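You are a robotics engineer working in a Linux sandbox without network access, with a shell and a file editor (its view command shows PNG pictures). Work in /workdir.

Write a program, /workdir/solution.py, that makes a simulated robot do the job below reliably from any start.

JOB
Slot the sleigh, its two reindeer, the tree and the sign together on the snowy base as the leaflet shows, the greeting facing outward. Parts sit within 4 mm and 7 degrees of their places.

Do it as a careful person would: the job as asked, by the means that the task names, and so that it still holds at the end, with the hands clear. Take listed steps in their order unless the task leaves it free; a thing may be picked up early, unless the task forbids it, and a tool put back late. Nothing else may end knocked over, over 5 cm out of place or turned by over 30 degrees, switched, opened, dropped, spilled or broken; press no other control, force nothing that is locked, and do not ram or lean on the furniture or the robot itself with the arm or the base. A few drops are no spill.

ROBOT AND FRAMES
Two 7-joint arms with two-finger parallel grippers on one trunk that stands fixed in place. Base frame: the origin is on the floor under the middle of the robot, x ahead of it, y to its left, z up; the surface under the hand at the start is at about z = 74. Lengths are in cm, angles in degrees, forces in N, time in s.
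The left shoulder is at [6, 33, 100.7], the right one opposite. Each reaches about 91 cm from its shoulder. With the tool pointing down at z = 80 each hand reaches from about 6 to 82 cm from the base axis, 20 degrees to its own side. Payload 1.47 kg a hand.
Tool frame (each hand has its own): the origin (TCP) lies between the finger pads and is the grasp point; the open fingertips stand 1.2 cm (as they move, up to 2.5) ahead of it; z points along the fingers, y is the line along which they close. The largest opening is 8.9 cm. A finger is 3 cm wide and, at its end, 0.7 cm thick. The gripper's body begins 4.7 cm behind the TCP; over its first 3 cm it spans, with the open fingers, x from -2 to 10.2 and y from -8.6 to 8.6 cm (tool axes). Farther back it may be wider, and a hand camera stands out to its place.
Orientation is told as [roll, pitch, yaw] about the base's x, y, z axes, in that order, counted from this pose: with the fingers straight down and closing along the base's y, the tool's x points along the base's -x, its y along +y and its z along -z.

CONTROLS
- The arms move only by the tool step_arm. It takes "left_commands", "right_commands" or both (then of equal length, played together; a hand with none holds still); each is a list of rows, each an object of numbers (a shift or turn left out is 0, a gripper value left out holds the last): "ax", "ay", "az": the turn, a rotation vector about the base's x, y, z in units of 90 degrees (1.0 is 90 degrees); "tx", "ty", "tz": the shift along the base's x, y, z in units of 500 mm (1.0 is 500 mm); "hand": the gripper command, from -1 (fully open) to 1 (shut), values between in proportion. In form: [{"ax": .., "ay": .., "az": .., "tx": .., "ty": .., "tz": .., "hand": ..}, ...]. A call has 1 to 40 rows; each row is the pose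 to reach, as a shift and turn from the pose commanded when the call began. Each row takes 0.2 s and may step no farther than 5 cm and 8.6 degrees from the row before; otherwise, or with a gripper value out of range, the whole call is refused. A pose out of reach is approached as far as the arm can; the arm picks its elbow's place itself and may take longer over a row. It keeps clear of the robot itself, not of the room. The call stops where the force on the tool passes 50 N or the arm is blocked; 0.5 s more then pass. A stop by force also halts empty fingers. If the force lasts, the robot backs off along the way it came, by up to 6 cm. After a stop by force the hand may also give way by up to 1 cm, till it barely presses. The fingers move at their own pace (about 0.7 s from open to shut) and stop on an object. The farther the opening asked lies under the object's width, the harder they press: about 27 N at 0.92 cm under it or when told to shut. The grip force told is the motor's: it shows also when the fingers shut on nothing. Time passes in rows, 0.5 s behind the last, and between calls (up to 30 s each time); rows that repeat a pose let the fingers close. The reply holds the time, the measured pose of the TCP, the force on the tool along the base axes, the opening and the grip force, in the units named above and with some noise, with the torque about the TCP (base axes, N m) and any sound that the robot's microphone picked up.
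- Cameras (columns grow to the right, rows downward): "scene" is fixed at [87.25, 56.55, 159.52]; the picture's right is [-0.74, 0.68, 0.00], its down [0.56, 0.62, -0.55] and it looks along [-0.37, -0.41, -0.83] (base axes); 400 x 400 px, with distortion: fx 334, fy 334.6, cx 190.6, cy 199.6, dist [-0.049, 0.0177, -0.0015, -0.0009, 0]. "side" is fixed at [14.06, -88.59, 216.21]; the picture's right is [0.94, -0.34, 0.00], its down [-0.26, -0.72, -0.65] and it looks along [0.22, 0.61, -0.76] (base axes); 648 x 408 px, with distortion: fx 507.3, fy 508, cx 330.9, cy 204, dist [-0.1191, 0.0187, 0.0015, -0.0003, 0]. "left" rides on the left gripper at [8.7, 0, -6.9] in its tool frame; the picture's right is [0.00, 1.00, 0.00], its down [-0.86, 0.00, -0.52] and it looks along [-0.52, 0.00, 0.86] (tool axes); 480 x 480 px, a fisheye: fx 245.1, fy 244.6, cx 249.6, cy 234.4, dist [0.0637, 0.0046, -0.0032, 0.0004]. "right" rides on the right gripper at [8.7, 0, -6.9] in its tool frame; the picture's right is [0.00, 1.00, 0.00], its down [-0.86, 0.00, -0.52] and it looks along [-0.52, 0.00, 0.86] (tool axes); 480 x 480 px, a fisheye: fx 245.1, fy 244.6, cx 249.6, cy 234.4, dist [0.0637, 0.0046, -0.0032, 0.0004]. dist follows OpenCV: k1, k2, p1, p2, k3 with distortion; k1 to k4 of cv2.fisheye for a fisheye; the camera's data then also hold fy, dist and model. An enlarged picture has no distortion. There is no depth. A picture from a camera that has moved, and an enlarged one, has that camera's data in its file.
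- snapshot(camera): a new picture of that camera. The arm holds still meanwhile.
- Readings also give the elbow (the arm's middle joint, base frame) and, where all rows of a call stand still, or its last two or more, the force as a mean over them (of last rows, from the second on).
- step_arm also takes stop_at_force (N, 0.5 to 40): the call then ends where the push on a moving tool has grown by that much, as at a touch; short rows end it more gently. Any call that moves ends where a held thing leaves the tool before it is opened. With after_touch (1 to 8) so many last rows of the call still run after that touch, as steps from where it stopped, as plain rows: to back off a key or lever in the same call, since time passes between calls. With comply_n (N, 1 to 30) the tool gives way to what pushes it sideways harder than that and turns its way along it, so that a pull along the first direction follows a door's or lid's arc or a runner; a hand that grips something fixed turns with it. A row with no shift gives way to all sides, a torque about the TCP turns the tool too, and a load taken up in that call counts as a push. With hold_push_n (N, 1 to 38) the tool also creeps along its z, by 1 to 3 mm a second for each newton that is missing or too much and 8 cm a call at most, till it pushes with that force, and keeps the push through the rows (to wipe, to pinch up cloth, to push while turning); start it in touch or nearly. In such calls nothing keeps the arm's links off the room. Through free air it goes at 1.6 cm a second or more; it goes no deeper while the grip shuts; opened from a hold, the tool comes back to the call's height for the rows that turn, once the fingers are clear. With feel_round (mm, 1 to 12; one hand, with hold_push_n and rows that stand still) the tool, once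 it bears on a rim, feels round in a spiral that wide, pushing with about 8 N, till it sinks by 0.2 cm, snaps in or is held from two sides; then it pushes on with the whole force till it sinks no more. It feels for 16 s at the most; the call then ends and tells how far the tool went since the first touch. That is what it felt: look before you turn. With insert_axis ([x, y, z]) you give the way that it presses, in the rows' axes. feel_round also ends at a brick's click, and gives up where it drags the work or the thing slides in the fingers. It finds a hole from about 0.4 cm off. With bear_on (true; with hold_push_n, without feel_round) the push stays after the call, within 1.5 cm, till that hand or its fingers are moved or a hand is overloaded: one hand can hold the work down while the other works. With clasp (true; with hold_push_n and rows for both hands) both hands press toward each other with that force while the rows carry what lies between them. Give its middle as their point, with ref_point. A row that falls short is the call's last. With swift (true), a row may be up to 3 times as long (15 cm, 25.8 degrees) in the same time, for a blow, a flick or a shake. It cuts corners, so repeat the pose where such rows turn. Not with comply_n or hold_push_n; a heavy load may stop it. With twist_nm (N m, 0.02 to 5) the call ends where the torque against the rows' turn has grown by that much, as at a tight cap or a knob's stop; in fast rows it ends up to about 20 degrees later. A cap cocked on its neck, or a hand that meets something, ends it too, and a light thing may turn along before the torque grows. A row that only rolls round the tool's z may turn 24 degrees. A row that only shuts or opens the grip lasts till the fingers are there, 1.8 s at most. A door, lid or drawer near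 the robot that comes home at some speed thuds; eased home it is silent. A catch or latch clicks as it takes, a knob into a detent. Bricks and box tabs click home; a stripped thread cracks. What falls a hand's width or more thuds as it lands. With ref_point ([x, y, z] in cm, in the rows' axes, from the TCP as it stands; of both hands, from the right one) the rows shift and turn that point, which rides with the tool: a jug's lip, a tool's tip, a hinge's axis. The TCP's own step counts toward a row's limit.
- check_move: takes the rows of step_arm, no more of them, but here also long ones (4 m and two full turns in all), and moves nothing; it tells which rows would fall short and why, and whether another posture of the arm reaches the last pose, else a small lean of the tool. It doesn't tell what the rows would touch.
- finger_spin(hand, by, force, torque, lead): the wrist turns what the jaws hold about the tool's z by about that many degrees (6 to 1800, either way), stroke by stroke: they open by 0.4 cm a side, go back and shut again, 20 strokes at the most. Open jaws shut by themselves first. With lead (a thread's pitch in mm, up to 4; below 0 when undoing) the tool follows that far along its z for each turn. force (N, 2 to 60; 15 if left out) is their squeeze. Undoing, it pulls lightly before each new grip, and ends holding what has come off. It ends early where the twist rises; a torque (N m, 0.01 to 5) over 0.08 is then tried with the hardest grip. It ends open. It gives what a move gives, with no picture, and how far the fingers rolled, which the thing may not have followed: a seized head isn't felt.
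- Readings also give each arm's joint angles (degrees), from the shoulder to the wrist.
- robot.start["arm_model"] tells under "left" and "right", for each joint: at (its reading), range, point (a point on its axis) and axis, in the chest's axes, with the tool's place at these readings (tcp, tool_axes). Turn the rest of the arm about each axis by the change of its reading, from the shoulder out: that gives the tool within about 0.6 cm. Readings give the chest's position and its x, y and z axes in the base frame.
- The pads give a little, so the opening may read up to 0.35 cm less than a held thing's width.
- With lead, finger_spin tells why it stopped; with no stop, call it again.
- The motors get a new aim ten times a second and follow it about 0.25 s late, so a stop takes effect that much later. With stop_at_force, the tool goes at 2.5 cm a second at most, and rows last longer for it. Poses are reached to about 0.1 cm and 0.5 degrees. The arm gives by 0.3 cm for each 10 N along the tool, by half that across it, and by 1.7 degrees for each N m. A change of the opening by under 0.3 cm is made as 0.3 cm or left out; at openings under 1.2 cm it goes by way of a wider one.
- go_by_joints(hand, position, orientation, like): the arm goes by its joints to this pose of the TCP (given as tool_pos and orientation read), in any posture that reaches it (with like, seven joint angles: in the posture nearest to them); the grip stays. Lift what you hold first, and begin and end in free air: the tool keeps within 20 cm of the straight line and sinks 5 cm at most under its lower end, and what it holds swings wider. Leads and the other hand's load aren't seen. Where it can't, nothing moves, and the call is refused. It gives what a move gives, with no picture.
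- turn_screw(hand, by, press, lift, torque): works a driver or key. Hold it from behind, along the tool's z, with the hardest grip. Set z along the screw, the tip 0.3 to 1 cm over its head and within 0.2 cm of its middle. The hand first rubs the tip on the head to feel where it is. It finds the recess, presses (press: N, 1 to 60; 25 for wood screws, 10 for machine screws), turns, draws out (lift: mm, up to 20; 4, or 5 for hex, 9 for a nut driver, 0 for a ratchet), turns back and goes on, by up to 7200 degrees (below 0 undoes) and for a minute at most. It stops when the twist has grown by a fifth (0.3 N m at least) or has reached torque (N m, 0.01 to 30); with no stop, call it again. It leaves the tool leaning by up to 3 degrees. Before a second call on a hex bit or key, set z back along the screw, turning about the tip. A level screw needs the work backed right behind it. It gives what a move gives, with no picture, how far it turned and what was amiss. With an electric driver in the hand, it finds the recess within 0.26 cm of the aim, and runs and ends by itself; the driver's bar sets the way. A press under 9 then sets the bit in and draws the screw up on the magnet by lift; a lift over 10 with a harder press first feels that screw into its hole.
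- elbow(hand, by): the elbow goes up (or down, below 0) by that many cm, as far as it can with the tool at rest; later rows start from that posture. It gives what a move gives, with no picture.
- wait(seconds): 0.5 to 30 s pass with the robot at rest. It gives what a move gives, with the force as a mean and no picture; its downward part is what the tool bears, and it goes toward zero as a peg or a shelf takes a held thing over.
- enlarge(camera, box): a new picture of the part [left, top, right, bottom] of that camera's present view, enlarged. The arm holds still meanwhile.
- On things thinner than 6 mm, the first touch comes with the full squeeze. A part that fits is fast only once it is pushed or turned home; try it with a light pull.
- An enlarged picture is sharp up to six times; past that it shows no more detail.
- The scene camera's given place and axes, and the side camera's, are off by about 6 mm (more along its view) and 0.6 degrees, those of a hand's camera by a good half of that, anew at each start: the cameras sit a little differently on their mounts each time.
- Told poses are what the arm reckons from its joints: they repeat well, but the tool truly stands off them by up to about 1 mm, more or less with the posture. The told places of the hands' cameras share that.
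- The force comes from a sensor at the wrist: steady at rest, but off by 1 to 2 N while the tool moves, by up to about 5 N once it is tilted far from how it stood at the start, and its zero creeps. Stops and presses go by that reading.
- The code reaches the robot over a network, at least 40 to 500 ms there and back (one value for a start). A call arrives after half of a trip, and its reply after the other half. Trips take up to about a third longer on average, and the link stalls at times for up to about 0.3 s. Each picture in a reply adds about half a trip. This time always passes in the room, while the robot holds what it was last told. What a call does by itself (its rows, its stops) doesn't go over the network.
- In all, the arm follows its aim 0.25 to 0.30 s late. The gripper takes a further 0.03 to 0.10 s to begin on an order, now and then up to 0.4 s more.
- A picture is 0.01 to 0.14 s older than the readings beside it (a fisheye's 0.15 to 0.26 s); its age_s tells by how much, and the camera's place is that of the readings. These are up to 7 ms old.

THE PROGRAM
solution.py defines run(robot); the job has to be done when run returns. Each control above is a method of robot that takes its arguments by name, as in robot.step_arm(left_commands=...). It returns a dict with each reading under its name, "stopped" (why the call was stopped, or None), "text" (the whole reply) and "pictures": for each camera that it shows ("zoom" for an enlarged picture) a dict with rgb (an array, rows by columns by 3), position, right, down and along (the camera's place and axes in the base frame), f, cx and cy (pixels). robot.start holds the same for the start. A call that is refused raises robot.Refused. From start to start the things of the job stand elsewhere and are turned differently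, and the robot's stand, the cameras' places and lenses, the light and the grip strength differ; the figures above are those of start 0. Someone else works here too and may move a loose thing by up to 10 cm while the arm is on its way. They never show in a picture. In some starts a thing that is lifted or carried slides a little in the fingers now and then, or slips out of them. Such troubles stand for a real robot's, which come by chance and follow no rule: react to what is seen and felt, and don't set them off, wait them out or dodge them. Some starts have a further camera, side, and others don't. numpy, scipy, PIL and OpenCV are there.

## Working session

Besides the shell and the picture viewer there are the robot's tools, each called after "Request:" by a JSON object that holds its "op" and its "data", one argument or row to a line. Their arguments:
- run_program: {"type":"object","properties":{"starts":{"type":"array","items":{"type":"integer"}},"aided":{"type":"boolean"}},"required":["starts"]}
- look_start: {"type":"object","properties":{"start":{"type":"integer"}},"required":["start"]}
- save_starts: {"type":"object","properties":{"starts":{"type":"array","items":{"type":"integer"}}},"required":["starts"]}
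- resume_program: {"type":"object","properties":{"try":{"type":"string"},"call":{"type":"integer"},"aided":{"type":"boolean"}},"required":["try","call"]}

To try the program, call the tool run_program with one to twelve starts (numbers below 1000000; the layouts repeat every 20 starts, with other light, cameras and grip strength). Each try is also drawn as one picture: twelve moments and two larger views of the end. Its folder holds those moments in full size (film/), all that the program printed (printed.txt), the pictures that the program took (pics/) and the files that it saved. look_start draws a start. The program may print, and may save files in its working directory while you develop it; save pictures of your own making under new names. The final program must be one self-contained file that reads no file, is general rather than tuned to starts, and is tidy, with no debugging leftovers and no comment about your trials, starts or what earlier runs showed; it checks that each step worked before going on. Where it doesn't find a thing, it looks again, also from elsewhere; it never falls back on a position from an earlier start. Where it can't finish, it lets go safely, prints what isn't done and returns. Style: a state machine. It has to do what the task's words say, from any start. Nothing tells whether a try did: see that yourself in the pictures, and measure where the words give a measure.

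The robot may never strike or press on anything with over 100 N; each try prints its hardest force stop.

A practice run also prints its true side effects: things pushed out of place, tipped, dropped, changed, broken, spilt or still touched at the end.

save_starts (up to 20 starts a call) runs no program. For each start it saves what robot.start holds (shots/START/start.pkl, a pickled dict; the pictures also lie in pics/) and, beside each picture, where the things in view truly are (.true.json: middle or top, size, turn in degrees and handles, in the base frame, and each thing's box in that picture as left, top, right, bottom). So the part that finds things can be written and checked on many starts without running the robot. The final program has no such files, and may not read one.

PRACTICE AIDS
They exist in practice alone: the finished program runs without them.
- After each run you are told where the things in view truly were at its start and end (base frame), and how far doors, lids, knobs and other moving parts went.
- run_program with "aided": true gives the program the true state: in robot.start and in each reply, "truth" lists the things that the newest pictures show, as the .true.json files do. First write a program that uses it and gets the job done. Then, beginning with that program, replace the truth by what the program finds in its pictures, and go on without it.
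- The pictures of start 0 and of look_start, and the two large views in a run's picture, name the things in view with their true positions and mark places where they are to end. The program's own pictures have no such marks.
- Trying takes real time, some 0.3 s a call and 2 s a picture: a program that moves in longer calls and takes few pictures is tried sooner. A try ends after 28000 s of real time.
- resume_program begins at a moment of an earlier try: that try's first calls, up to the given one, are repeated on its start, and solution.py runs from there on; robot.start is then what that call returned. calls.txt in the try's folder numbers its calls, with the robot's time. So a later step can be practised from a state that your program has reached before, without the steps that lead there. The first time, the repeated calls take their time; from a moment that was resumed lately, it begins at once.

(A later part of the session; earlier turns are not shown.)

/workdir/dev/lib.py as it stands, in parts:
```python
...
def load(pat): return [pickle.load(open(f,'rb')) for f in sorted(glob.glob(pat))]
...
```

```bash
cd /workdir; cat src/c_arm.py src/d_plan.py
```

```text
# ------------------------------------------------------------------ the arms

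FULL_OPENING, PLATE_OPENING, RAIL_OPENING = 8.88, 1.3, 2.6
SHOULDER = np.array([6, 33, 0])
WRIST_BACK, WRIST_OFFSET, ARM_LENGTH = 24.7, 7.6, 64.8


class Trouble(Exception):
    """A step did not work."""


class Dropped(Trouble):
    """The part has left the fingers."""


def tool_at(position, yaw, tilt=(0, 0)):
    """The tool pointing down at this yaw, then tilted about the x and y of the base frame."""
    return pose(position, (*tilt, 0)) @ flat(0, 0, 0, yaw) @ DOWN


def yaw_and_tilt(T):
    axis = np.cross([0, 0, -1], T[:3, 2])
    tilt = unit(axis) * np.degrees(np.arctan2(np.linalg.norm(axis), -T[2, 2]))
    return yaw_of(pose(turn=-tilt) @ T @ DOWN), tilt[:2]


def difference(T, start):
    """The shift and the turn, along the base axes, that lead from start to T."""
    return T[:3, 3] - start[:3, 3], turn_of(T @ inv(start))


class Arm:
    """One arm with its gripper and camera. A held part has the arm as its parent."""

    def __init__(self, rig, side):
        self.rig, self.side = rig, side
        self.sign = 1 if side == 'left' else -1
        self.shoulder = SHOULDER * [1, self.sign, 1] + rig.robot.start['chest position']
        self.lens = Lens(rig.robot.start['pictures'][side])
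        self.mount_error = np.eye(4)
        self.held = None
        self.read(rig.robot.start)
        self.aim = self.pose

    def read(self, reply):
        readings = {key[len(self.side) + 1:]: value for key, value in reply.items() if key.startswith(self.side)}
        if 'tool_pos' not in readings:
            return
        self.width, self.roll = readings['width'], readings['joint angles'][6]
        self.force = np.array(readings['wrist_force'])
        turn = Rotation.from_euler('xyz', readings['orientation'], degrees=True).as_rotvec(degrees=True)
        self.body = Body('hand', hand_solids(round(float(np.clip(self.width, 0, FULL_OPENING)), 1)), 2)
        self.body.local = pose(readings['tool_pos'], turn) @ DOWN

    @property
    def pose(self):
        return self.body.pose

    # -- what it can reach

    def slack(self, T):
        """By how much the arm is longer than this pose needs."""
        wrist = T[:3, 3] - WRIST_BACK * T[:3, 2] - self.shoulder
        along = wrist @ T[:3, 2]
        return ARM_LENGTH - np.hypot(along, np.linalg.norm(wrist - along * T[:3, 2]) - WRIST_OFFSET)

    def leaned(self, T):
        """The pose with the wrist leaned toward the shoulder as far as it takes to reach it."""
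        axis = unit(np.cross(T[:3, 3] - self.shoulder, [0, 0, 1]))
        out = T.copy()
        for angle in np.arange(.5, 45, .5):
            if self.slack(out) >= 1:
                break
            out[:3, :3] = pose(turn=axis * angle)[:3, :3] @ T[:3, :3]
        return out

    def bearing(self, T):
        away = T[:3, 3] - self.shoulder
        return np.degrees(np.arctan2(away[1], away[0]))

    def roll_at(self, T):
        """About where the last joint stands at this pose; its range ends short of half a turn."""
        return wrap(180 + self.sign * (yaw_and_tilt(T)[0] - self.bearing(T)))

    def strain(self, T):
        """A cost for taking the last joint near its ends."""
        return max(abs(self.roll_at(T)) - 125, 0) ** 2 / 200

    # -- moving

    def step(self, rows, **options):
        """Plays the rows. Returns why they stopped early, or None."""
        before = self.width
        stopped = self.rig.call('step_arm', **{self.side + '_commands': rows}, **options)['stopped']
        if stopped or 'hold_push_n' in options:
            self.aim = self.pose
        if self.held is not None and self.width < before / 2:
            raise Dropped('the ' + self.held.name + ' slipped out')
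        return stopped

    def follow(self, poses, opening=None, **options):
        """Goes through the poses, one to a row. Returns why it stopped early, or None.

        Rows count from the commanded pose, which is kept as aim; readings only nudge that.
        """
        while poses:
            rows = []
            for T in poses[:40]:
                shift, turn = difference(T, self.aim)
                if np.linalg.norm(turn) > 160:
                    break
                rows.append(dict(zip(('tx', 'ty', 'tz', 'ax', 'ay', 'az'), map(float, np.r_[shift / 50, turn / 90]))))
            if opening is not None:
                rows[0]['hand'] = 1 - 2 * opening / FULL_OPENING
            stopped = self.step(rows, **options)
            if stopped:
                return stopped
            last, poses = poses[len(rows) - 1], poses[len(rows):]
            shift, turn = difference(self.pose, last)
            gain = .12 if np.linalg.norm(shift) < .4 and np.linalg.norm(turn) < 2 else 1
            self.aim = pose(last[:3, 3] + gain * shift, gain * turn) @ pose(-last[:3, 3]) @ last
        return None

    def line(self, start, end, roll=None, pace=4.0):
        """Rows along the straight line, turning the way round that keeps the last joint in range."""
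        (yaw, tilt), (end_yaw, end_tilt) = yaw_and_tilt(start), yaw_and_tilt(end)
        spin = wrap(end_yaw - yaw)
        if roll is not None:
            rolled = roll + self.sign * (spin - self.bearing(end) + self.bearing(start))
            spin += 360 * self.sign * round((self.roll_at(end) - rolled) / 360)
        shift = end[:3, 3] - start[:3, 3]
        count = int(max(np.linalg.norm(shift) * 8 / pace, abs(spin), np.linalg.norm(end_tilt - tilt), 1))
        fine = [self.leaned(tool_at(start[:3, 3] + a * shift, yaw + a * spin, tilt + a * (end_tilt - tilt)))
                for a in np.arange(1, count + 1) / count]
        sizes = [max(np.linalg.norm(d) / pace, np.linalg.norm(w) / 7) for d, w in map(difference, fine, [start] + fine)]
        done = np.cumsum(sizes)
        rows = int(np.ceil(done[-1] * 1.15 + 1))
        marks = done[-1] * (np.arange(1, rows) - .5) / max(rows - 1, 1)
        return [fine[k] for k in np.searchsorted(done, marks)] + [fine[-1]]

    def travel(self, T, opening=None):
        """Goes up to a height that clears everything, across, and down to T."""
        start, clear = self.pose, self.rig.clear_height(self, T)
        up, over = at_height(start, max(start[2, 3], clear)), at_height(T, max(T[2, 3], clear))
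        if up[2, 3] > start[2, 3] + .3:
            poses = self.line(start, up, pace=3)
            if opening is not None:
                self.must(self.follow(poses))
                poses = []
        else:
            poses, up = [], start
        poses += self.line(up, over, self.roll)
        if over[2, 3] > T[2, 3] + .3:
            poses += self.line(over, T, pace=3)
        self.must(self.follow(poses + poses[-1:], opening))
        shift, turn = difference(poses[-1], self.pose)
        if np.linalg.norm(shift) > 1.5 or np.linalg.norm(turn) > 4:
            raise Trouble('the ' + self.side + ' arm did not get there')

    @staticmethod
    def must(stopped):
        if stopped:
            raise Trouble(stopped)

    def move(self, T, pace=3.0, **options):
        """A short straight move. Returns why it stopped early, or None."""
        return self.follow(self.line(self.pose, T, pace=pace), **options)

    def grip(self, opening):
        self.step([{'hand': float(1 - 2 * opening / FULL_OPENING)}])

    # -- looking

    def view(self, picture):
        return View(picture, self, self.pose, [arm.body for arm in self.rig.arms.values()])

    def snapshot(self):
        return self.view(self.rig.call('snapshot', camera=self.side)['pictures'][self.side])

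    def look(self, point, size=290):
        """An enlarged picture of so many of the fisheye's pixels round this point."""
        pixel = self.lens.pixels(apply(inv(self.pose @ CAMERA_MOUNT @ self.mount_error), point))
        middle = np.clip(pixel, size / 2, 480 - size / 2)
        box = [int(value) for value in np.r_[middle - size / 2, middle + size / 2]]
        return self.view(self.rig.call('enlarge', camera=self.side, box=box)['pictures']['zoom'])


class Rig:
    """The robot, its two arms, and the things that it knows of."""

    def __init__(self, robot):
        self.robot = robot
        self.arms = {side: Arm(self, side) for side in ('left', 'right')}
        self.base = make_base()
        self.racks = {side: make_rack(side) for side in self.arms}
        self.edge = 30.0
        self.parts = []
        for kind, side, home, goal, mates in LEAFLET:
            self.parts.append(Part(kind, self.racks[side], home, goal, [self.parts[k] for k in mates]))

    def call(self, control, **arguments):
        try:
            reply = getattr(self.robot, control)(**arguments)
        except self.robot.Refused as refusal:
            raise Trouble(str(refusal)) from refusal
        for arm in self.arms.values():
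            arm.read(reply)
        return reply

    def other(self, arm):
        return self.arms['right' if arm.side == 'left' else 'left']

    def group(self, slab):
        """The base or a rack with the parts that stand on it."""
        return [slab] + [part for part in self.parts if part.parent is slab]

    @property
    def scene(self):
        """All bodies whose places are known."""
        return [body for body in (self.base, *self.racks.values(), *self.parts)
                if body.local is not None and (not isinstance(body.parent, Body) or body.parent.local is not None)]

    def obstacles(self, *but):
        return np.vstack([apply(body.pose, body.rim) for body in self.scene if body not in but] + [[0, 0, TABLE_Z]])

    def clear_height(self, arm, T):
        """The height of the TCP at which the hand and its load pass over everything on the way to T."""
        lowest = np.array([[x, y, 2.6] for x in (-1.6, 1.6) for y in (-.9, .9)])
        if arm.held is not None:
            lowest = np.vstack([lowest, apply(arm.held.local, arm.held.rim)])
        hang = max(-(lowest @ P[2, :3]).min() for P in (arm.pose, T))
        return max(self.obstacles(arm.held)[:, 2].max(), TABLE_Z + 11) + hang + 2


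# ------------------------------------------------------------------ planning


def clearance(T, width, points, skip=0):
    """The least distance from the gripper, at pose T, to these points; the pads may come nearest."""
    middles, halves = hand_extents(width)
    points = apply(inv(T), points)
    points = points[(abs(points - [3, 0, -10]) < [9, 9.5, 13.5]).all(1)]
    if not len(points):
        return 10.
    gaps = (abs(points[:, None] - middles) - halves).max(2).min(0)
    gaps[2:] -= .1
    return gaps[skip:].min()


def comes_down(T, width, points, margin):
    return all(clearance(raised(T, dz), width, points) >= margin for dz in (0, .8, 2, 4))


def goals(part):
    """The poses on the base that are right for this part."""
    return [part.goal] if part.name in ONE_WAY else [part.goal, part.goal @ flat(0, 0, 0, 180)]


@functools.lru_cache(maxsize=None)
def grasps(kind):
    """The opening for a kind of part, and its grasps from the best down, as (merit, tool in its frame)."""
    if kind == 'seat':
        return 6.8, [(1, flat(0, 0, tip_lead(5.6) - .5, yaw) @ DOWN) for yaw in (90, -90)]
    solid = Solid(OUTLINES[kind], 0, PLY, 'brown', 'burnt')
    pad = np.array(list(itertools.product(np.linspace(-1.4, 1.4, 15), [0], np.linspace(.1, 3.7, 19))))
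    heights = np.arange(max(1, solid.hi[1] - (7.2 if kind == 'wall' else 3.8)), solid.hi[1], .1)
    found = []
    for x, z, tilt in itertools.product(np.arange(-2.4, 2.5, .3), heights, (0, -15, 15, -28, 28)):
        tip = pose((x, 0, z), (0, tilt, 0))
        touching = apply(tip, pad)[:, [0, 2]]
        touching = touching[solid.covers(touching)]
        if len(touching) < 20:
            continue
        middle = touching.mean(0)
        radius = np.linalg.norm(touching - middle, axis=1).mean()
        merit = radius * min(len(touching) / 80, 1) ** .5 - .1 * abs(middle[0]) - .05 * abs(x) - .015 * abs(tilt)
        found += [(merit, tip @ flat(0, 0, tip_lead(PLY), yaw) @ DOWN) for yaw in (0, 180)]
    return PLATE_OPENING, sorted(found, key=lambda grasp: -grasp[0])


def near(points, T, radius):
    return points[np.linalg.norm(points[:, :2] - T[:2, 3], axis=1) < radius]


def plan_grasp(rig, arm, part):
    """The opening, the tool's pose in the part's frame, and the goal that goes with it."""
    opening, ranked = grasps(part.name)
    around, own = rig.obstacles(part), apply(part.pose, part.rim)
    at_pick, at_place = near(around, part.pose, 18), near(around, rig.base.pose @ part.goal, 18)
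    best = (-np.inf,)
    for merit, grasp in ranked:
        if merit < best[0]:
            break
        pick = part.pose @ grasp
        for goal in goals(part):
            place = rig.base.pose @ goal @ grasp
            slack = min(arm.slack(raised(pick, 1)), arm.slack(raised(place, part.travel + 1)))
            rolls = abs(arm.roll_at(pick) - arm.roll_at(place))
            worth = merit - arm.strain(pick) - arm.strain(place) - rolls / 2000 - .3 * max(1.5 - slack, 0)
            if (worth > best[0] and comes_down(place, opening, at_place, .19) and comes_down(pick, opening, at_pick, .19)
                    and clearance(pick, opening, own, skip=10) > .3):
                best = (worth, opening, grasp, goal)
    if len(best) == 1:
        raise Trouble('no room to grip the ' + part.name)
    return best[1:]


def overreach(rig, slab_pose, places):
    """By how much the farthest of these places on a slab, each given with its part, is out of easy reach."""
    slacks = [rig.arms[part.rack.side].slack(tool_at(apply(slab_pose @ place, part.reach), 0)) for part, place in places]
    return max(2 - min(slacks), 0)


def between(start, end, count):
    """Flat poses from start to end, evenly spaced."""
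    shift, turn = difference(end, start)
    return [pose(start[:3, 3] + a * shift, (0, 0, yaw_of(start) + a * turn[2])) for a in np.linspace(0, 1, count)]


def room(rig, slab, T):
    """The gaps from the base or a rack, at pose T, to the other two and to the table's near edge."""
    corners = oblong(0, 0, *slab.size[:2])
    rim = np.vstack([np.linspace(a, b, 40) for a, b in zip(corners, np.roll(corners, 1, 0))])
    rim = apply(T, np.c_[rim, np.zeros(len(rim))])
    others = [other for other in (rig.base, *rig.racks.values()) if other is not slab]
    gaps = [(abs(apply(inv(other.pose), rim)[:, :2]) - np.array(other.size[:2]) / 2).max(1).min() for other in others]
    return np.r_[gaps, rim[:, 0].min() - rig.edge]


def way_is_free(rig, slab, target):
    least = np.minimum(room(rig, slab, slab.pose) - .1, 2)
    return all((room(rig, slab, T) >= least).all() for T in between(slab.pose, target, 9)[::-1])


def base_target(rig, places):
    """The nearest pose to which the base can slide so that these places are within easy reach."""
    start, options = rig.base.pose, []
    for x, y, yaw in itertools.product(np.arange(-18, 3, 1.5), np.arange(-12, 13, 1.5), range(-28, 29, 7)):
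        T = flat(x, y) @ start @ flat(0, 0, 0, yaw)
        options.append((8 * overreach(rig, flat(.8, 0) @ T, places) + np.hypot(x, y) + .35 * abs(yaw), T))
    return next(T for _, T in sorted(options, key=lambda option: option[0]) if way_is_free(rig, rig.base, T))


def handles(rig, slab):
    """Grasps to slide a rack by its rails or the base by a part, as (opening, tool in the slab's frame, part)."""
    if slab is not rig.base:
        return [(RAIL_OPENING, flat(x, y, tip_lead(2 * RAIL_SPAN) + .15, yaw) @ DOWN, None)
                for x, y, yaw in itertools.product(np.arange(-6, 6.1, .5), RACK_ROWS[slab.side], (0, 180))]
    return [(PLATE_OPENING, part.local @ grasp, part) for part in rig.group(slab)[1:] if part.name != 'seat'
            for merit, grasp in grasps(part.name)[1][:600] if merit > .3]


def plan_slide(rig, slab, target):
    """The arm and the handle, low and near the middle, by which to slide the base or a rack to the target."""
    options = []
    for handle, arm in itertools.product(handles(rig, slab), rig.arms.values()):
        ends = [T @ handle[1] for T in (slab.pose, target)]
        lever = (handle[1][:3, 3] @ slab.pose[:3, :3].T) * [.3, 1, 1.5]
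        cost = np.linalg.norm(lever) + sum(5 * arm.strain(T) + 5 * max(2 - arm.slack(T), 0) - arm.slack(T) / 20 for T in ends)
        if abs(arm.roll_at(ends[0]) - arm.roll_at(ends[1])) < 150 and arm.slack(ends[0]) > 0:
            options.append((cost, arm, handle))
    for _, arm, (opening, grasp, part) in sorted(options, key=lambda option: option[0]):
        T, gripped = slab.pose @ grasp, part or slab
        if (comes_down(T, opening, near(rig.obstacles(gripped), T, 14), .25)
                and clearance(T, opening, apply(gripped.pose, gripped.rim), skip=10) > .3):
            return arm, opening, grasp
    raise Trouble('no room to take hold of the ' + slab.name)
```

```bash
cd /workdir; cat src/e_find.py src/f_job.py
```

```text
# ------------------------------------------------------------------ finding things

LOOKOUTS = ((52, 40, 106, -90), (42, 22, 108, -30), (60, 24, 102, -70), (36, 44, 102, -50))
PARKING = (34, 50, 100, -90)


def mirrored_pose(arm, x, y, z, yaw):
    return tool_at((x, arm.sign * y, z), arm.sign * yaw)


def aimed_at(target, yaw, distance, tilt=(0, 0)):
    """The tool's pose from which its camera has the target in full view, ahead of the fingers."""
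    T = tool_at((0, 0, 0), yaw, tilt)
    T[:3, 3] = target - apply(T @ CAMERA_MOUNT, distance * np.array([0, -.17, .985]))
    return T


def yaw_for_roll(arm, target, roll):
    return arm.bearing(pose(target)) + arm.sign * (roll - 180)


def make_room(rig, arm):
    """Parks the other arm."""
    other = rig.other(arm)
    parking = mirrored_pose(other, *PARKING)
    if np.linalg.norm(other.pose[:3, 3] - parking[:3, 3]) > 3:
        other.travel(parking)


def refit(rig, slab, views, focus, span=.6):
    """Fits the base or a rack, with its parts, to the views. Keeps the old pose where they disagree."""
    before = slab.local
    place = slider(slab, (0, 1, 2, 5), apply(inv(slab.pose), focus))
    match = fit(views, rig.group(slab), rig.scene, place, (1, 1, .08, 3), (span, span, 0, 1 + span))
    if match.count() > 60 and match.share() > .6 and match.support[:2].min() > .55 and match.spread[:2].max() < .08:
        return match
    slab.local = before
    return None


def search(rig, slab, views, near_to=None):
    """Searches wide views for the base or a rack. Returns whether it was found."""
    table, group = TableMap(views, TABLE_Z + slab.size[2]), rig.group(slab)
    before, best = slab.local, (.55, None)
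    for candidate in slab_candidates(table, slab, 4, near_to):
        view = min(views, key=lambda view: np.linalg.norm(view.camera[:3, 3] - candidate[:3, 3]))
        slab.local = candidate
        match = fit([view], group, group, slider(slab, (0, 1, 5)), (1, 1, 3), (.8, .8, 3))
        score = (match.share() + match.support[:2].min()) / 2
        if match.count() > 150 and score > best[0]:
            best = (score, slab.local)
    slab.local = before if best[1] is None else best[1]
    return best[1] is not None


def find_again(rig, arm, slab):
    """Finds the base or a rack that is no longer where it was, from one place after another."""
    last = slab.pose
    for roll, near_to in ((None, last), (90, last), (-90, last), (20, None)):
        height = max(rig.clear_height(arm, arm.pose), 97)
        if roll is None:
            arm.travel(at_height(arm.pose, height))
        else:
            arm.travel(at_height(aimed_at(last[:3, 3], yaw_for_roll(arm, last[:3, 3], roll), 30), height))
        if search(rig, slab, [arm.snapshot()], near_to):
            return
    raise Trouble('the ' + slab.name + ' is not to be seen')


def sight(rig, arm, slab, focus):
    """Looks at a point of the base or a rack from where the arm is. Returns the view if the slab is there."""
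    view = arm.look(focus)
    if refit(rig, slab, [view], focus) or refit(rig, slab, [view], focus, 2):
        return view
    return None


def calibrate(rig, arm):
    """Finds how the arm's camera truly sits on its mount, from the base seen in several postures."""
    base, views, sightings = rig.base, [], []
    marks = np.c_[np.vstack(SLOTS), np.zeros(4 * len(SLOTS))]
    make_room(rig, arm)
    for roll, lean, distance in ((115, 0, 20), (60, 22, 26), (0, 0, 20), (-60, 22, 26), (-115, 0, 20)):
        focus = apply(base.pose, (-2.5, 0, 0))
        yaw = yaw_for_roll(arm, focus, roll)
        tilt = lean * unit(np.cross(focus - arm.shoulder, [0, 0, 1]))[:2]
        T = aimed_at(focus, yaw, distance, tilt)
        arm.travel(at_height(T, max(T[2, 3], rig.clear_height(arm, T) - 4)))
        view = arm.look(focus)
        place = slider(base, range(6), (-2.5, 0, 0))
        match = fit([view], rig.group(base), rig.scene, place, (1, 1, .4, 1, 1, 3), (2, 2, 0, 0, 0, 3))
        pixels = view.pixels(apply(base.pose, marks))
        level = flat(*base.pose[:2, 3], TABLE_Z + BASE_SIZE[2], yaw_of(base.pose))
        place(np.zeros(6))
        if match.count() < 100 or match.support[:2].min() < .55:
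            return False
        base.local = level
        views.append(view)
        sightings.append((view.contains(pixels), pixels))

    def placer():
        move_base, mount = slider(base, (0, 1, 2, 5)), arm.mount_error

        def place(x):
            move_base(x[6:])
            arm.mount_error = mount @ twist(x[:6])
        return place

    def misfit(x):
        place(x)
        errors = [(view.pixels(apply(base.pose, marks)) - pixels)[inside].ravel()
                  for view, (inside, pixels) in zip(views, sightings)]
        return np.concatenate(errors + [4 * x / priors])

    before, place, priors = arm.mount_error, placer(), np.array([.4, .4, .4, .6, .6, .6, 2, 2, .04, 3])
    if np.abs(misfit(least_squares(misfit, np.zeros(10)).x)[:-10]).mean() > 3:
        arm.mount_error = before
        return False
    fit(views, rig.group(base), rig.scene, placer(), priors / 8, reach=6)
    return True
# ------------------------------------------------------------------ the job

HOME_TOLERANCE = 0.25


def descent(arm, T, gentle=(), offset=(0, 0), fade=0):
    """Rows straight down to T; they are short near the gentle heights above T, where a touch may come.

    The way down keeps aside by the offset until it fades out below the given height.
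    """
    height, poses = arm.pose[2, 3] - T[2, 3], []
    while True:
        poses.append(flat(*np.multiply(offset, np.clip(height - fade + 1, 0, 1)), height) @ T)
        if height <= 0:
            return poses[:1] + poses + poses[-1:]
        height = max(height - (.15 if any(-.3 < height - h < .45 for h in gentle) else .4), 0)


def held_pose(part, tool):
    """The part's pose in the tool frame once the pads have centred it between them."""
    local = inv(tool) @ part.pose
    across = local[:3, 0 if part.name == 'seat' else 1]
    onto = np.array([0, np.sign(across[1]), 0])
    local = pose(turn=np.degrees(np.cross(across, onto))) @ local
    local[1, 3] = 0
    return local


def beside(arm, T, distance):
    """The pose shifted along its closing line, toward the shoulder or, below zero, away from it."""
    return pose(T[:3, 1] * distance * np.sign(T[:3, 1] @ (arm.shoulder - T[:3, 3]))) @ T


class Job:
    """The state machine. Each state is a method that returns the next state, or None at the end."""

    def __init__(self, robot):
        self.rig = Rig(robot)
        self.todo = list(self.rig.parts)
        self.uncalibrated = list(self.rig.arms.values())
        self.part = self.arm = self.opening = self.grasp = self.goal = None
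        self.visits, self.failed = {}, []

    def run(self):
        state = self.survey
        while state is not None:
            key = (state.__name__, self.part)
            self.visits[key] = self.visits.get(key, 0) + 1
            try:
                state = state() if self.visits[key] <= 8 else self.give_up()
            except Dropped as trouble:
                print('Trouble:', trouble)
                state = self.seek
            except Trouble as trouble:
                print('Trouble:', trouble)
                state = self.give_up()

    def survey(self):
        """Finds the base and both racks."""
        rig, views = self.rig, []
        missing = [rig.base, *rig.racks.values()]
        for lookout in LOOKOUTS:
            for arm in rig.arms.values():
                arm.travel(mirrored_pose(arm, *lookout))
            views += [arm.snapshot() for arm in rig.arms.values()]
            missing = [slab for slab in missing if not search(rig, slab, views[-2:])]
            if not missing:
                rig.edge = table_edge(TableMap(views, TABLE_Z, xs=(10, 45))) or rig.edge
                return self.calibrate
        raise Trouble('the ' + missing[0].name + ' is not to be seen')

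    def calibrate(self):
        arm = self.uncalibrated[-1]
        if calibrate(self.rig, arm):
            self.uncalibrated.pop()
        else:
            find_again(self.rig, arm, self.rig.base)
        return self.calibrate if self.uncalibrated else self.choose

    def choose(self):
        """Takes up the next part in the leaflet's order."""
        rig = self.rig
        if not self.todo:
            return self.restore
        self.part = part = self.todo[0]
        self.arm = rig.arms[part.rack.side]
        if any(mate in self.failed for mate in part.mates):
            return self.skip
        if (len(rig.group(rig.base)) > 1 and overreach(rig, rig.base.pose, self.places()) > .5
                and overreach(rig, base_target(rig, self.places()), self.places()) + 1 < overreach(rig, rig.base.pose, self.places())):
            return self.draw_base
        if part.parent is part.rack and self.rack_excess() > .5:
            return self.draw_rack
        return self.approach

    def skip(self):
        self.todo.remove(self.part)
        self.failed.append(self.part)
        return self.choose

    def places(self):
        return [(part, raised(part.goal, part.travel)) for part in self.todo]

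    def rack_excess(self):
        return overreach(self.rig, self.part.rack.pose, [(self.part, raised(self.part.local, -3))])

    def lower_onto(self, arm, T, top):
        """Goes over T and comes down on it, gently from where the fingertips pass this height."""
        above = at_height(T, top + 3.6)
        over = at_height(T, max(arm.pose[2, 3], above[2, 3]))
        arm.must(arm.follow(arm.line(arm.pose, over) + arm.line(over, above, pace=2.5)))
        arm.must(arm.follow(descent(arm, T), stop_at_force=5))

    def slide(self, slab, move):
        """Takes hold of the base or a rack and slides it over the table to move(its pose)."""
        rig = self.rig
        arm, opening, grasp = plan_slide(rig, slab, move(slab.pose))
        make_room(rig, arm)
        T = slab.pose @ grasp
        arm.travel(at_height(beside(arm, T, 4.5), rig.clear_height(arm, T)), opening)
        if not sight(rig, arm, slab, apply(slab.pose, grasp[:3, 3] * [1, 1, 0])):
            find_again(rig, arm, slab)
            return False
        start, target = slab.pose, move(slab.pose)
        self.lower_onto(arm, start @ grasp, near(rig.obstacles(), T, 3)[:, 2].max())
        arm.grip(0)
        grasp = inv(start) @ arm.aim
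        shift, turn = difference(target, start)
        path = between(start, target, int(np.linalg.norm(shift) / .45 + abs(turn[2]) / 1.5) + 2)
        arm.follow([T @ grasp for T in path + path[-1:]], stop_at_force=20)
        moved = arm.pose @ inv(grasp)
        slab.local = flat(*moved[:2, 3], start[2, 3], yaw_of(moved))
        self.withdraw(arm, opening)
        if not sight(rig, arm, slab, apply(slab.pose, grasp[:3, 3] * [1, 1, 0])):
            find_again(rig, arm, slab)
        return True

    def withdraw(self, arm, opening):
        """Opens the fingers, draws them straight up, and steps aside for a look."""
        arm.grip(opening)
        start = arm.aim
        up = at_height(start, self.rig.clear_height(arm, start))
        arm.must(arm.follow(arm.line(start, up, pace=2) + arm.line(up, beside(arm, up, 7))))

    def draw_base(self):
        """Slides the base to where the arms reach all places on it."""
        target = base_target(self.rig, self.places())
        self.slide(self.rig.base, lambda start: target)
        return self.choose

    def draw_rack(self):
        """Slides a rack nearer until the arm reaches the next part."""
        rack, far = self.part.rack, self.rack_excess() + .5
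        if self.slide(rack, lambda start: flat(-far, 0) @ start):
            rack.drawn += far
        return self.choose

    def restore(self):
        """Slides the racks back to where they stood."""
        for rack in self.rig.racks.values():
            if rack.drawn > 2:
                if self.slide(rack, lambda start: flat(rack.drawn, 0) @ start):
                    rack.drawn = 0
                return self.restore
        return self.finish

    def approach(self):
        """Goes over the part and finds just where it stands."""
        rig, arm, part = self.rig, self.arm, self.part
        make_room(rig, arm)
        self.opening, self.grasp, self.goal = plan_grasp(rig, arm, part)
        pick = part.pose @ self.grasp
        arm.travel(at_height(beside(arm, pick, 4.5), rig.clear_height(arm, pick)), self.opening)
        view = sight(rig, arm, part.parent, apply(part.pose, part.middle))
        if view is None:
            find_again(rig, arm, part.parent)
            return self.choose
        match = fit([view], [part], rig.scene, slider(part, (0, 1)), (.5, .1), (1.5, 0))
        return self.grip if match.share() > .55 else self.seek

    def grip(self):
        """Takes the part and lifts it out of its rack."""
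        arm, part = self.arm, self.part
        self.lower_onto(arm, part.pose @ self.grasp, apply(part.pose, part.rim)[:, 2].max())
        arm.grip(0)
        if abs(arm.width - (5.6 if part.name == 'seat' else PLY) + .05) > (.4 if part.name == 'seat' else .13):
            raise Trouble('the fingers did not close on the ' + part.name)
        part.attach(arm, held_pose(part, arm.pose))
        arm.held = part
        arm.must(arm.move(raised(arm.aim, 1.5), pace=.5))
        return self.carry

    def seated(self):
        """The tool's pose when the held part is home."""
        return self.rig.base.pose @ self.goal @ inv(self.part.local)

    def carry(self):
        """Brings the part over its place and finds just where that is."""
        rig, arm, part = self.rig, self.arm, self.part
        T = self.seated()
        arm.travel(at_height(T, max(rig.clear_height(arm, T), T[2, 3] + part.travel + 2)))
        if not sight(rig, arm, rig.base, apply(rig.base.pose, self.goal[:3, 3])):
            find_again(rig, arm, rig.base)
            return self.carry
        return self.aim

    def aim(self):
        """Lowers the part to just above its slots and looks once more."""
        rig, arm, part = self.rig, self.arm, self.part
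        hover = raised(self.seated(), part.travel + 1)
        arm.must(arm.follow(arm.line(arm.pose, hover, pace=2) + [hover]))
        view = sight(rig, arm, rig.base, apply(rig.base.pose, self.goal[:3, 3]))
        if view is None:
            return self.carry
        axes = (0, 1, 5) if part.name == 'seat' else (1, 3, 5)
        fit([view], [part], rig.scene, slider(part, axes, part.middle), (.1, .1, 1) if part.name == 'seat' else (.1, .3, .3))
        for mate in part.mates:
            if mate.name in ('leg', 'short tree'):
                mate.local = mate.goal
                fit([view], [mate], rig.scene, slider(mate, [3], (0, 0, .45)), [1.5], [2.5])
        return self.insert

    def insert(self):
        """Slides the part in, feeling round for the slot where it catches."""
        arm, part = self.arm, self.part
        T, joint = self.seated(), raised(self.goal, part.depth)[:3, 3]
        leans = [apply(mate.local @ inv(mate.goal), joint) - joint for mate in part.mates] or [np.zeros(3)]
        offset = (self.rig.base.pose[:3, :3] @ np.mean(leans, 0))[:2]
        for spiral in (3, 5, None):
            way = descent(arm, raised(T, -.3), [part.travel + .2, part.depth + .2, .2], offset, part.depth)
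            arm.follow(way, stop_at_force=7)
            if arm.pose[2, 3] - T[2, 3] < HOME_TOLERANCE:
                return self.release
            if spiral:
                arm.step([{}] * 2, hold_push_n=10, feel_round=spiral, insert_axis=[0, 0, -1])
                T = flat(*(part.pose - T @ part.local)[:2, 3]) @ T
                offset = (0, 0)
                if arm.pose[2, 3] - T[2, 3] < -HOME_TOLERANCE:
                    return self.release
        if self.visits['insert', part] > 1:
            return self.release
        arm.must(arm.move(raised(self.seated(), part.travel + 3), pace=1))
        return self.aim

    def release(self):
        """Lets go and looks whether the part sits in its place."""
        rig, arm, part = self.rig, self.arm, self.part
        arm.held = None
        part.goal = self.goal
        part.attach(rig.base, self.goal)
        self.withdraw(arm, self.opening)
        view = sight(rig, arm, rig.base, apply(part.pose, part.middle))
        for spans in (None, (0, 0, .8, 0, 0, 0)):
            match = view and fit([view], [part], rig.scene, slider(part, range(6)), (.05, .05, .5, 3, 3, 1), spans)
            part.attach(rig.base, self.goal)
            if match and match.share() > .65 and abs(match.x[2]) < .25:
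                self.todo.remove(part)
                return self.choose
        return self.seek

    def seek(self):
        """Looks for a part that is not where it ought to be."""
        rig, arm, part = self.rig, self.arm, self.part
        spot = np.r_[part.pose[:2, 3], 76]
        arm.held = None
        part.attach(part.rack, part.home)
        views = []
        for roll in (110, 35, -35, -110):
            T = aimed_at(spot, yaw_for_roll(arm, spot, roll), 26)
            arm.travel(at_height(T, max(T[2, 3], rig.clear_height(arm, T))), FULL_OPENING)
            views.append(arm.look(spot, 330))
        arm.snapshot()
        match = fit(views, [part], rig.scene, slider(part, (0, 1)), (.5, .1), (3, 0))
        if match.share() > .7:
            return self.choose
        part.attach(None, flat(0, 0, 0))
        return self.skip

    def finish(self):
        for arm in self.rig.arms.values():
            make_room(self.rig, arm)
        if self.failed:
            print('Not done:', ', '.join(part.name for part in self.failed))

    def give_up(self):
        print('Not done:', ', '.join(part.name for part in self.todo))


def run(robot):
    Job(robot).run()
```

```bash
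cd /workdir; cat dev/footer.py dev/lib.py dev/l1.py dev/x4.py dev/show.py; ls runs
```

```text
# ---- development aids
import pickle, sys, time
np.set_printoptions(precision=2, suppress=True, linewidth=220)
_log = open('log.txt', 'w'); _S = dict(t=0, n=0, job=None)
def log(*a): print('%6.1f' % _S['t'], *a, file=_log, flush=True)
_view = Arm.view
def view(self, picture):
    v = _view(self, picture); _S['n'] += 1; v.n = _S['n']; v.rgb = picture['rgb']; g = self.rig
    par = lambda b: None if b.parent is None else getattr(b.parent, 'name', None) or b.parent.side
    p = {k: w for k, w in picture.items() if k != 'rgb'}; p['png'] = cv2.imencode('.png', picture['rgb'])[1]
    v.rec = dict(truth=_S.get('truth'), pic=p, side=self.side, t=_S['t'], state=_S.get('state'), part=_S.get('part'),
                 arms={s: (a.pose, a.width, a.mount_error) for s, a in g.arms.items()},
                 bodies=[(par(b), b.local) for b in (g.base, *g.racks.values(), *g.parts)])
    pickle.dump(v.rec, open('v%03d.pkl' % v.n, 'wb'))
    return v
Arm.view = view
_fit = fit
def fit(views, targets, scene, place, priors, spans=None, reach=4):
    t = time.process_time(); m = _fit(views, targets, scene, place, priors, spans, reach)
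    log('   fit', [v.n for v in views], targets[0].name, len(targets), 'x', m.x, 'sp', m.spread, 'share %.2f' % m.share(), m.count(), 'sup', m.support, '%.1fs' % (time.process_time() - t))
    return m
_call = Rig.call
def call(self, control, **kw):
    r = _call(self, control, **kw); _S['t'] = r.get('t', _S['t'])
    if control not in ('snapshot', 'enlarge'):
        side = kw.get('hand') or ('left' if 'left_commands' in kw else 'right'); a = self.arms[side]; j = _S['job']; extra = ''
        if a.held is not None and j.goal is not None and _S.get('state') in ('aim', 'insert'):
            e = inv(self.base.pose @ j.goal) @ a.held.pose; extra = 'err %s %s' % ((10 * e[:3, 3]).round(1), turn_of(e).round(1))
        txt = [l[:110] for l in r['text'].split('\n') if not l.startswith(('left', 'right', 'chest', 't:'))]
        log('  ', side, len(kw.get(side + '_commands', [])), {k: v for k, v in kw.items() if 'commands' not in k} or '', a.pose[:3, 3], 'j7 %d' % a.roll, 'w', a.width, 'F', a.force, extra, txt or '')
    if 'truth' in r and control in ('snapshot', 'enlarge'):
        th = r['truth']['things'] if isinstance(r['truth'], dict) else r['truth']; _S['truth'] = th; j = _S['job']
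        if j is not None and j.part is not None and _S['state'] in ('carry', 'aim', 'release', 'seek', 'approach', 'check'):
            p = j.part; c = [t for t in th if p.name.rstrip('s') in t['name']]
            if c:
                m = apply(p.pose, p.middle); t = min(c, key=lambda t: np.linalg.norm(t['centre'] - m))
                log('   TRUE', p.name, ((t['centre'] - m) @ p.pose[:3, :3]).round(1), t['centre'], t['yaw'], t['tilt'], t['foot_top_z'], 'model %.1f %.1f' % (apply(p.pose, p.rim)[:, 2].min(), apply(p.pose, p.rim)[:, 2].max()))
    return r
Rig.call = call
def _wrap(name, f):
    def g(self, *a):
        _S['job'] = self; _S['state'] = name; _S['part'] = self.part and self.rig.parts.index(self.part)
        log(name.upper(), self.part and (self.part.name, _S['part']))
        try: return f(self, *a)
        except Trouble as e: log('TROUBLE', e); raise
        finally:
            if name in ('calibrate',): log('mounts', [np.r_[a.mount_error[:3, 3], turn_of(a.mount_error)] for a in self.rig.arms.values()])
            if name in ('survey', 'draw_base', 'draw_rack', 'calibrate', 'restore'): log('slabs', [b.local is not None and np.r_[b.pose[:3, 3], yaw_of(b.pose)] for b in (self.rig.base, *self.rig.racks.values())], self.rig.edge)
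    g.__name__ = name
    return g
for _n, _f in list(vars(Job).items()):
    if callable(_f) and _n not in HELPERS and not _n.startswith('_'): setattr(Job, _n, _wrap(_n, _f))
import sys,glob,pickle,json,time,os
import numpy as np
np.set_printoptions(precision=3,suppress=True,linewidth=200)
for _f in sorted(glob.glob('/workdir/src/[a-z]_*.py')): exec(compile(open(_f).read(),_f,'exec'))
def load(pat): return [pickle.load(open(f,'rb')) for f in sorted(glob.glob(pat))]
def toolT(r,h):
    T=np.eye(4); T[:3,:3]=Rotation.from_euler('xyz',r[h+'_orientation'],degrees=True).as_matrix(); T=T@DOWN; T[:3,3]=r[h+'_tool_pos']; return T
class FakeArm:
    def __init__(s,six=np.zeros(6)): s.mount_error=twist(np.array(six,float))
CAL0={'left':FakeArm([-0.231,-0.424,-0.075,0.19,-0.791,-0.135]),'right':FakeArm([-0.254,0.194,0.498,-0.026,-0.208,0.221])}
def handbody(r,h):
    b=Body(h+' hand',hand_solids(r[h+'_width']),2); b.local=toolT(r,h); return b
def mkview(p,arms=CAL0,r=None):
    r=r or p['read']; h=min(('left','right'),key=lambda h:np.linalg.norm((toolT(r,h)@CAMERA_MOUNT)[:3,3]-p['position']))
    v=View(p,arms[h],toolT(r,h),[handbody(r,k) for k in('left','right')]); v.rgb=p['rgb']; v.side=h; return v
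def overlay(v,targets,scene,k=2,gamma=.8):
    im=cv2.resize(((v.rgb/255.)**gamma*255).astype(np.uint8),None,fx=k,fy=k,interpolation=cv2.INTER_CUBIC)
    e=Edges(v,targets,scene)
    if len(e):
        o,f=e.measure(3)
        for p,a,b in zip(e.pixels,o,f):
            cv2.circle(im,tuple(np.rint(((p+.5)*k-.5)*16).astype(int)),12,(0,255,0) if b and abs(a)<.7 else (255,255,0) if b and abs(a)<1.5 else (255,0,0),-1,cv2.LINE_AA,4)
    return im
def save(name,ims,n=2):
    ims=list(ims)
    while len(ims)%n: ims.append(ims[0]*0)
    cv2.imwrite('/workdir/tmp/'+name,np.vstack([np.hstack(ims[i:i+n]) for i in range(0,len(ims),n)])[...,::-1])
def world():
    base=make_base(); racks={s:make_rack(s) for s in('left','right')}
    parts=[Part(k,racks[r],a,b,c) for k,r,a,b,c in LEAFLET]; return base,racks,parts

class Rb:
    class Refused(Exception): pass
    start=pickle.load(open('/workdir/shots/0/start.pkl','rb'))
def rundir(run): return glob.glob(f'/workdir/runs/{run}')[0] if '_' in str(run) else glob.glob(f'/workdir/runs/{int(run):03d}_*')[0]
def rec(run,n,g=None):
    r=pickle.load(open(f'{rundir(run)}/v{n:03d}.pkl','rb')); fresh=g is None; g=g or Rig(Rb())
    for s,(T,w,M) in r['arms'].items():
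        a=g.arms[s]; a.width=w; a.body=Body('hand',hand_solids(round(float(np.clip(w,0,8.88)),1)),2); a.body.local=T
        if fresh: a.mount_error=M
    if fresh:
        names={'base':g.base,'left rack':g.racks['left'],'right rack':g.racks['right'],None:None,**g.arms}
        for b,(par,L) in zip((g.base,*g.racks.values(),*g.parts),r['bodies']):
            b.parent,b.local=names[par],L
            if par in g.arms: g.arms[par].held=b
    p=dict(r['pic']); p['rgb']=cv2.imdecode(p['png'],1); v=g.arms[r['side']].view(p); v.rgb=p['rgb']; v.rec=r
    return g,v
from lib import *
def views_of(run,ns):
    g,v=rec(run,ns[0]); vs=[v]+[rec(run,n,g)[1] for n in ns[1:]]; return g,vs
def truth_near(v,p):
    c=[t for t in v.rec['truth'] or [] if p.name.rstrip('s') in t['name']]
    m=apply(p.pose,p.middle); return min(c,key=lambda t:np.linalg.norm(t['centre']-m)) if c else None
def cropv(g,v,p,h=60,k=2):
    c=v.pixels(apply(p.pose,p.middle)); im=overlay(v,[p],g.scene,k); x,y=(np.clip(c,h,480-h)*k).astype(int); return im[y-h*k:y+h*k,x-h*k:x+h*k]
if __name__=='__main__':
  ims=[]
  for run,n in (('012_start10',92),('012_start20',38),('012_start32',32),('012_start32',58),('012_start34',77),('012_start10',77)):
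    g,vs=views_of(run,range(n,n+4)); p=g.parts[vs[0].rec['part']]; t=time.time()
    sil=[Silhouette(v,p,g.scene) for v in vs]; t1=time.time(); L=likely_poses(p,sil,6); print(run,p.name,len(crossings(sil)),'%.1f %.1f'%(t1-t,time.time()-t1))
    res=[]
    for sc,T in L:
        p.attach(None,T); m=fit(vs,[p],g.scene,slider(p,range(6),p.middle),(.3,.3,.3,6,6,6),reach=5)
        print('   %.2f'%sc,m.x,'share %.2f'%m.share(),m.count(),apply(p.pose,p.middle),'tilt %.0f'%np.degrees(np.arccos(abs(p.pose[2,:3]@p.normal))),'up',p.pose[:3,2].round(2),'low %.2f'%apply(p.pose,p.rim)[:,2].min()); res.append((m.share()+sc/4,p.pose))
    p.attach(None,max(res,key=lambda r:r[0])[1]); t=truth_near(vs[-1],p); print('   true',t and (t['centre'],t['tilt'],t['foot_top_z']))
    ims+=[cropv(g,v,p,50) for v in vs]
  save('s.png',ims,8)

def run(robot):
    robot.start['pictures']={s:robot.snapshot(camera=s)['pictures'][s] for s in ('left','right')}
    g=Rig(robot); a=g.arms['right']
    def show(tag):
        r=robot.snapshot(camera='scene'); th=r['truth']['things'] if isinstance(r['truth'],dict) else r['truth']
        B=flat(*[t for t in th if 'base' in t['name']][0]['centre'][:2],75.6,-162)
        print(tag,a.pose[:3,3],a.force,[(t['name'][-9:],apply(inv(B),t['centre']).round(2).tolist(),t['tilt'],t['foot_top_z']) for t in th if any(k in t['name'] for k in('antler','deer')) and abs(apply(inv(B),t['centre'])[1]+3)<1])
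    show('hover'); T=raised(a.pose,-2.55)
    a.follow(descent(a,raised(T,.2),[1.6,.8])); show('0.2 above')
    a.follow([T,T]); show('home')
    a.grip(1.3); show('open')
    robot.wait(seconds=3); show('wait')
    a.move(raised(T,5),pace=1); show('up')
    robot.wait(seconds=20); show('wait')
    a.move(T,pace=1); a.grip(0); show('regrip'); a.follow([raised(T,-.3)]*3); show('pushed'); a.follow([T]*3); show('back'); a.grip(1.3); show('open'); a.move(raised(T,5),pace=1); show('up')
    a.move(T,pace=1); a.grip(0); show('regrip'); a.follow([raised(T,-.3)]*3); show('pushed'); a.grip(1.3); show('open'); a.move(raised(T,5),pace=1); show('up')
from lib import *
run=sys.argv[1]; raw='raw' in sys.argv; ims=[]; ns=[a for a in sys.argv[2:] if a!='raw']
for n in ns:
    g,v=rec(run,int(n)); k=2 if len(ns)<=4 else 1
    im=cv2.resize(v.rgb,None,fx=k,fy=k,interpolation=cv2.INTER_CUBIC) if raw else overlay(v,g.scene,g.scene,k)
    cv2.putText(im,'%s %s %s'%(n,v.rec['state'],v.rec['part']),(5,18),0,.6,(255,0,255),2); ims.append(im)
save('s.png',ims,min(len(ims),2 if len(ns)<=4 else 4))
002_start0
003_start0
004_start0
005_start0
006_start0
007_start0
008_start0
009_start0
009_start1
010_start0
010_start1
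010_start10
010_start5
011_start0
011_start14
011_start6
012_start10
012_start20
012_start22
012_start23
012_start24
012_start26
012_start27
012_start28
012_start29
012_start31
012_start32
012_start34
013_start27
014_start27
015_start26
```

```bash
cd /workdir/dev; export PYTHONDONTWRITEBYTECODE=1; cat e1.py | head -40; python - <<'P'
import pickle,json,numpy as np,glob
for s in range(20):
    r=pickle.load(open(f'/workdir/shots/{s}/start.pkl','rb'))
    th={}
    for f in glob.glob(f'/workdir/shots/{s}/pics/*.true.json'):
        d=json.load(open(f)); d=d['things'] if isinstance(d,dict) else d
        for t in d: th[t['name']]=t
    L=[(n,t['centre'],t.get('foot_top_z'),t.get('size')) for n,t in th.items() if 'leaf' in n or 'base' in n]
    print(s,r['left_tool_pos'],r['right_tool_pos'],[(n[-7:],c,f) for n,c,f,_ in sorted(L)])
print(L)
print([ (j['range']) for j in r['arm_model']['left']['joints']] if 'joints' in r['arm_model']['left'] else r['arm_model']['left'].keys())
P
```

```text
from lib import *
for d in sorted(glob.glob('/workdir/runs/012_*')):
    for f in sorted(glob.glob(d+'/v*.pkl')):
        r=pickle.load(open(f,'rb'))
        if r['state']=='release' and r['part'] in (13,14) and r['truth']:
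            th=r['truth']; b=[t for t in th if 'base' in t['name']]
            if not b: continue
            B=flat(*b[0]['centre'][:2],75.6,yaw_of(r['bodies'][0][1]))
            print(d[-7:],r['part'],'base moved',(inv(r['bodies'][0][1])@B)[:2,3].round(1),[(t['name'][-9:],apply(inv(B),t['centre']).round(1).tolist(),t['tilt']) for t in th if ('antler' in t['name'] or 'body' in t['name']) and t['centre'][2]>80.5])
0 [43.3, 37.5, 108.65] [46.06, -4.49, 99.89] [('wy base', [53.9, 12.2, 74.8], [74.0, 75.6])]
1 [44.87, 11.32, 100.1] [46.91, -37.8, 101.65] [('wy base', [51.8, -11.7, 74.8], [74.0, 75.6])]
2 [28.69, 66.04, 106.74] [45.2, -9.79, 104.66] [('wy base', [60.6, 12.4, 74.8], [74.0, 75.6])]
3 [43.05, 16.99, 102.04] [43.29, -16.39, 105.5] [('wy base', [61.8, 0.8, 74.8], [74.0, 75.6])]
4 [43.97, 14.45, 103.5] [41.45, -27.47, 109.4] [('wy base', [55.9, -4.7, 74.8], [74.0, 75.6])]
5 [36.44, 14.37, 108.66] [54.79, -32.43, 100.56] [('wy base', [52.0, -4.3, 74.8], [74.0, 75.6])]
6 [31.26, 64.09, 105.69] [48.25, -62.64, 102.52] [('wy base', [65.3, 6.0, 74.8], [74.0, 75.6])]
7 [42.42, 18.66, 104.7] [43.55, -15.73, 106.39] [('wy base', [51.3, 0.7, 74.8], [74.0, 75.6])]
8 [45.03, 22.69, 108.15] [55.13, -23.36, 98.71] [('wy base', [52.2, -3.1, 74.8], [74.0, 75.6])]
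9 [36.33, 28.65, 109.4] [38.86, -4.84, 109.17] [('wy base', [59.3, 12.9, 74.8], [74.0, 75.6])]
10 [46.54, 31.67, 103.82] [44.37, -13.07, 103.01] [('wy base', [52.1, 11.0, 74.8], [74.0, 75.6])]
11 [32.57, 63.01, 100.29] [47.0, -64.42, 103.57] [('wy base', [58.5, 8.1, 74.8], [74.0, 75.6])]
12 [42.61, 32.21, 102.59] [52.34, -9.18, 102.53] [('wy base', [61.0, 14.2, 74.8], [74.0, 75.6])]
13 [49.52, 40.01, 98.67] [38.48, -7.29, 108.44] [('wy base', [59.1, 16.1, 74.8], [74.0, 75.6])]
14 [43.83, 14.91, 98.56] [32.47, -63.07, 98.6] [('wy base', [55.4, -6.2, 74.8], [74.0, 75.6])]
15 [43.17, 16.71, 102.1] [53.65, -23.08, 99.47] [('wy base', [52.4, -8.0, 74.8], [74.0, 75.6])]
16 [48.78, 41.49, 99.22] [45.73, -7.27, 104.55] [('wy base', [52.4, 13.5, 74.8], [74.0, 75.6])]
17 [44.71, 22.25, 100.44] [55.55, -28.45, 101.24] [('wy base', [58.7, 1.6, 74.8], [74.0, 75.6])]
18 [39.45, 24.2, 107.65] [45.0, -10.86, 101.17] [('wy base', [47.2, 11.9, 74.8], [74.0, 75.6])]
19 [44.13, 14.08, 99.46] [42.88, -17.47, 104.14] [('wy base', [51.3, -3.8, 74.8], [74.0, 75.6])]
[('snowy base', [51.3, -3.8, 74.8], [74.0, 75.6], [38.0, 14.0, 1.6])]
dict_keys(['at', 'range', 'point', 'axis', 'slides', 'tcp', 'tool_axes'])
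```

```bash
cd /workdir/dev; export PYTHONDONTWRITEBYTECODE=1; cat kin0.py | head -60; python - <<'P'
import pickle,json,numpy as np,glob
r=pickle.load(open(f'/workdir/shots/0/start.pkl','rb'))
print(r['arm_model']['left']['range'],r['arm_model']['right']['range'])
P
ls /workdir/runs/012_start23 | head -20; tail -12 /workdir/runs/012_start23/printed.txt; tail -3 /workdir/runs/012_start23/calls.txt
```

```text
class Kin:
    def __init__(s,start,h):
        m=start['arm_model'][h]; C=np.array(start['chest axes']).T; c=np.array(start['chest position'])
        s.q0=np.radians(m['at']); s.lo,s.hi=np.radians(m['range']).T
        s.P=np.array(m['point'])@C.T+c; A=np.array(m['axis'])@C.T; s.A=A/np.linalg.norm(A,axis=1)[:,None]
        u,_,v=np.linalg.svd(C@np.array(m['tool_axes']).T); s.T0=TT(u@v,C@np.array(m['tcp'])+c)
        s.K=np.array([[[0,-a[2],a[1]],[a[2],0,-a[0]],[-a[1],a[0],0]] for a in s.A]); s.K2=s.K@s.K
    def fk(s,q):
        d=q-s.q0; Rs=np.eye(3)+np.sin(d)[:,None,None]*s.K+(1-np.cos(d))[:,None,None]*s.K2
        R=np.eye(3); t=np.zeros(3); P=np.empty((7,3)); A=np.empty((7,3))
        for i in range(7):
            P[i]=R@s.P[i]+t; A[i]=R@s.A[i]; R=R@Rs[i]; t=P[i]-R@s.P[i]
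        return TT(R,t)@s.T0,P,A
    def ik(s,T,q,n=60):
        q=np.array(q,float)
        for i in range(n):
            F,P,A=s.fk(q); e=np.r_[(T[:3,3]-F[:3,3])/30,cv2.Rodrigues(T[:3,:3]@F[:3,:3].T)[0].ravel()]
            if np.abs(e).max()<1e-3: return q
            J=np.r_[np.cross(A,F[:3,3]-P).T/30,A.T]
            dq=J.T@np.linalg.solve(J@J.T+np.eye(6)*2e-3,e); q=np.clip(q+dq*min(1,.4/np.abs(dq).max()),s.lo,s.hi)
        return None
[[-175.0, 175.0], [-116.0, 118.0], [-175.0, 175.0], [-3.0, 181.0], [-175.0, 175.0], [-95.0, 178.0], [-175.0, 175.0]] [[-175.0, 175.0], [-116.0, 118.0], [-175.0, 175.0], [-3.0, 181.0], [-175.0, 175.0], [-95.0, 178.0], [-175.0, 175.0]]
calls.txt
film
film.png
log.txt
pics
printed.txt
solution.py
v001.pkl
v002.pkl
v003.pkl
v004.pkl
v005.pkl
v006.pkl
v007.pkl
v008.pkl
v009.pkl
v010.pkl
v011.pkl
v012.pkl
v013.pkl
322 765.1 s step_arm
323 765.5 s enlarge
324 771.6 s step_arm
```

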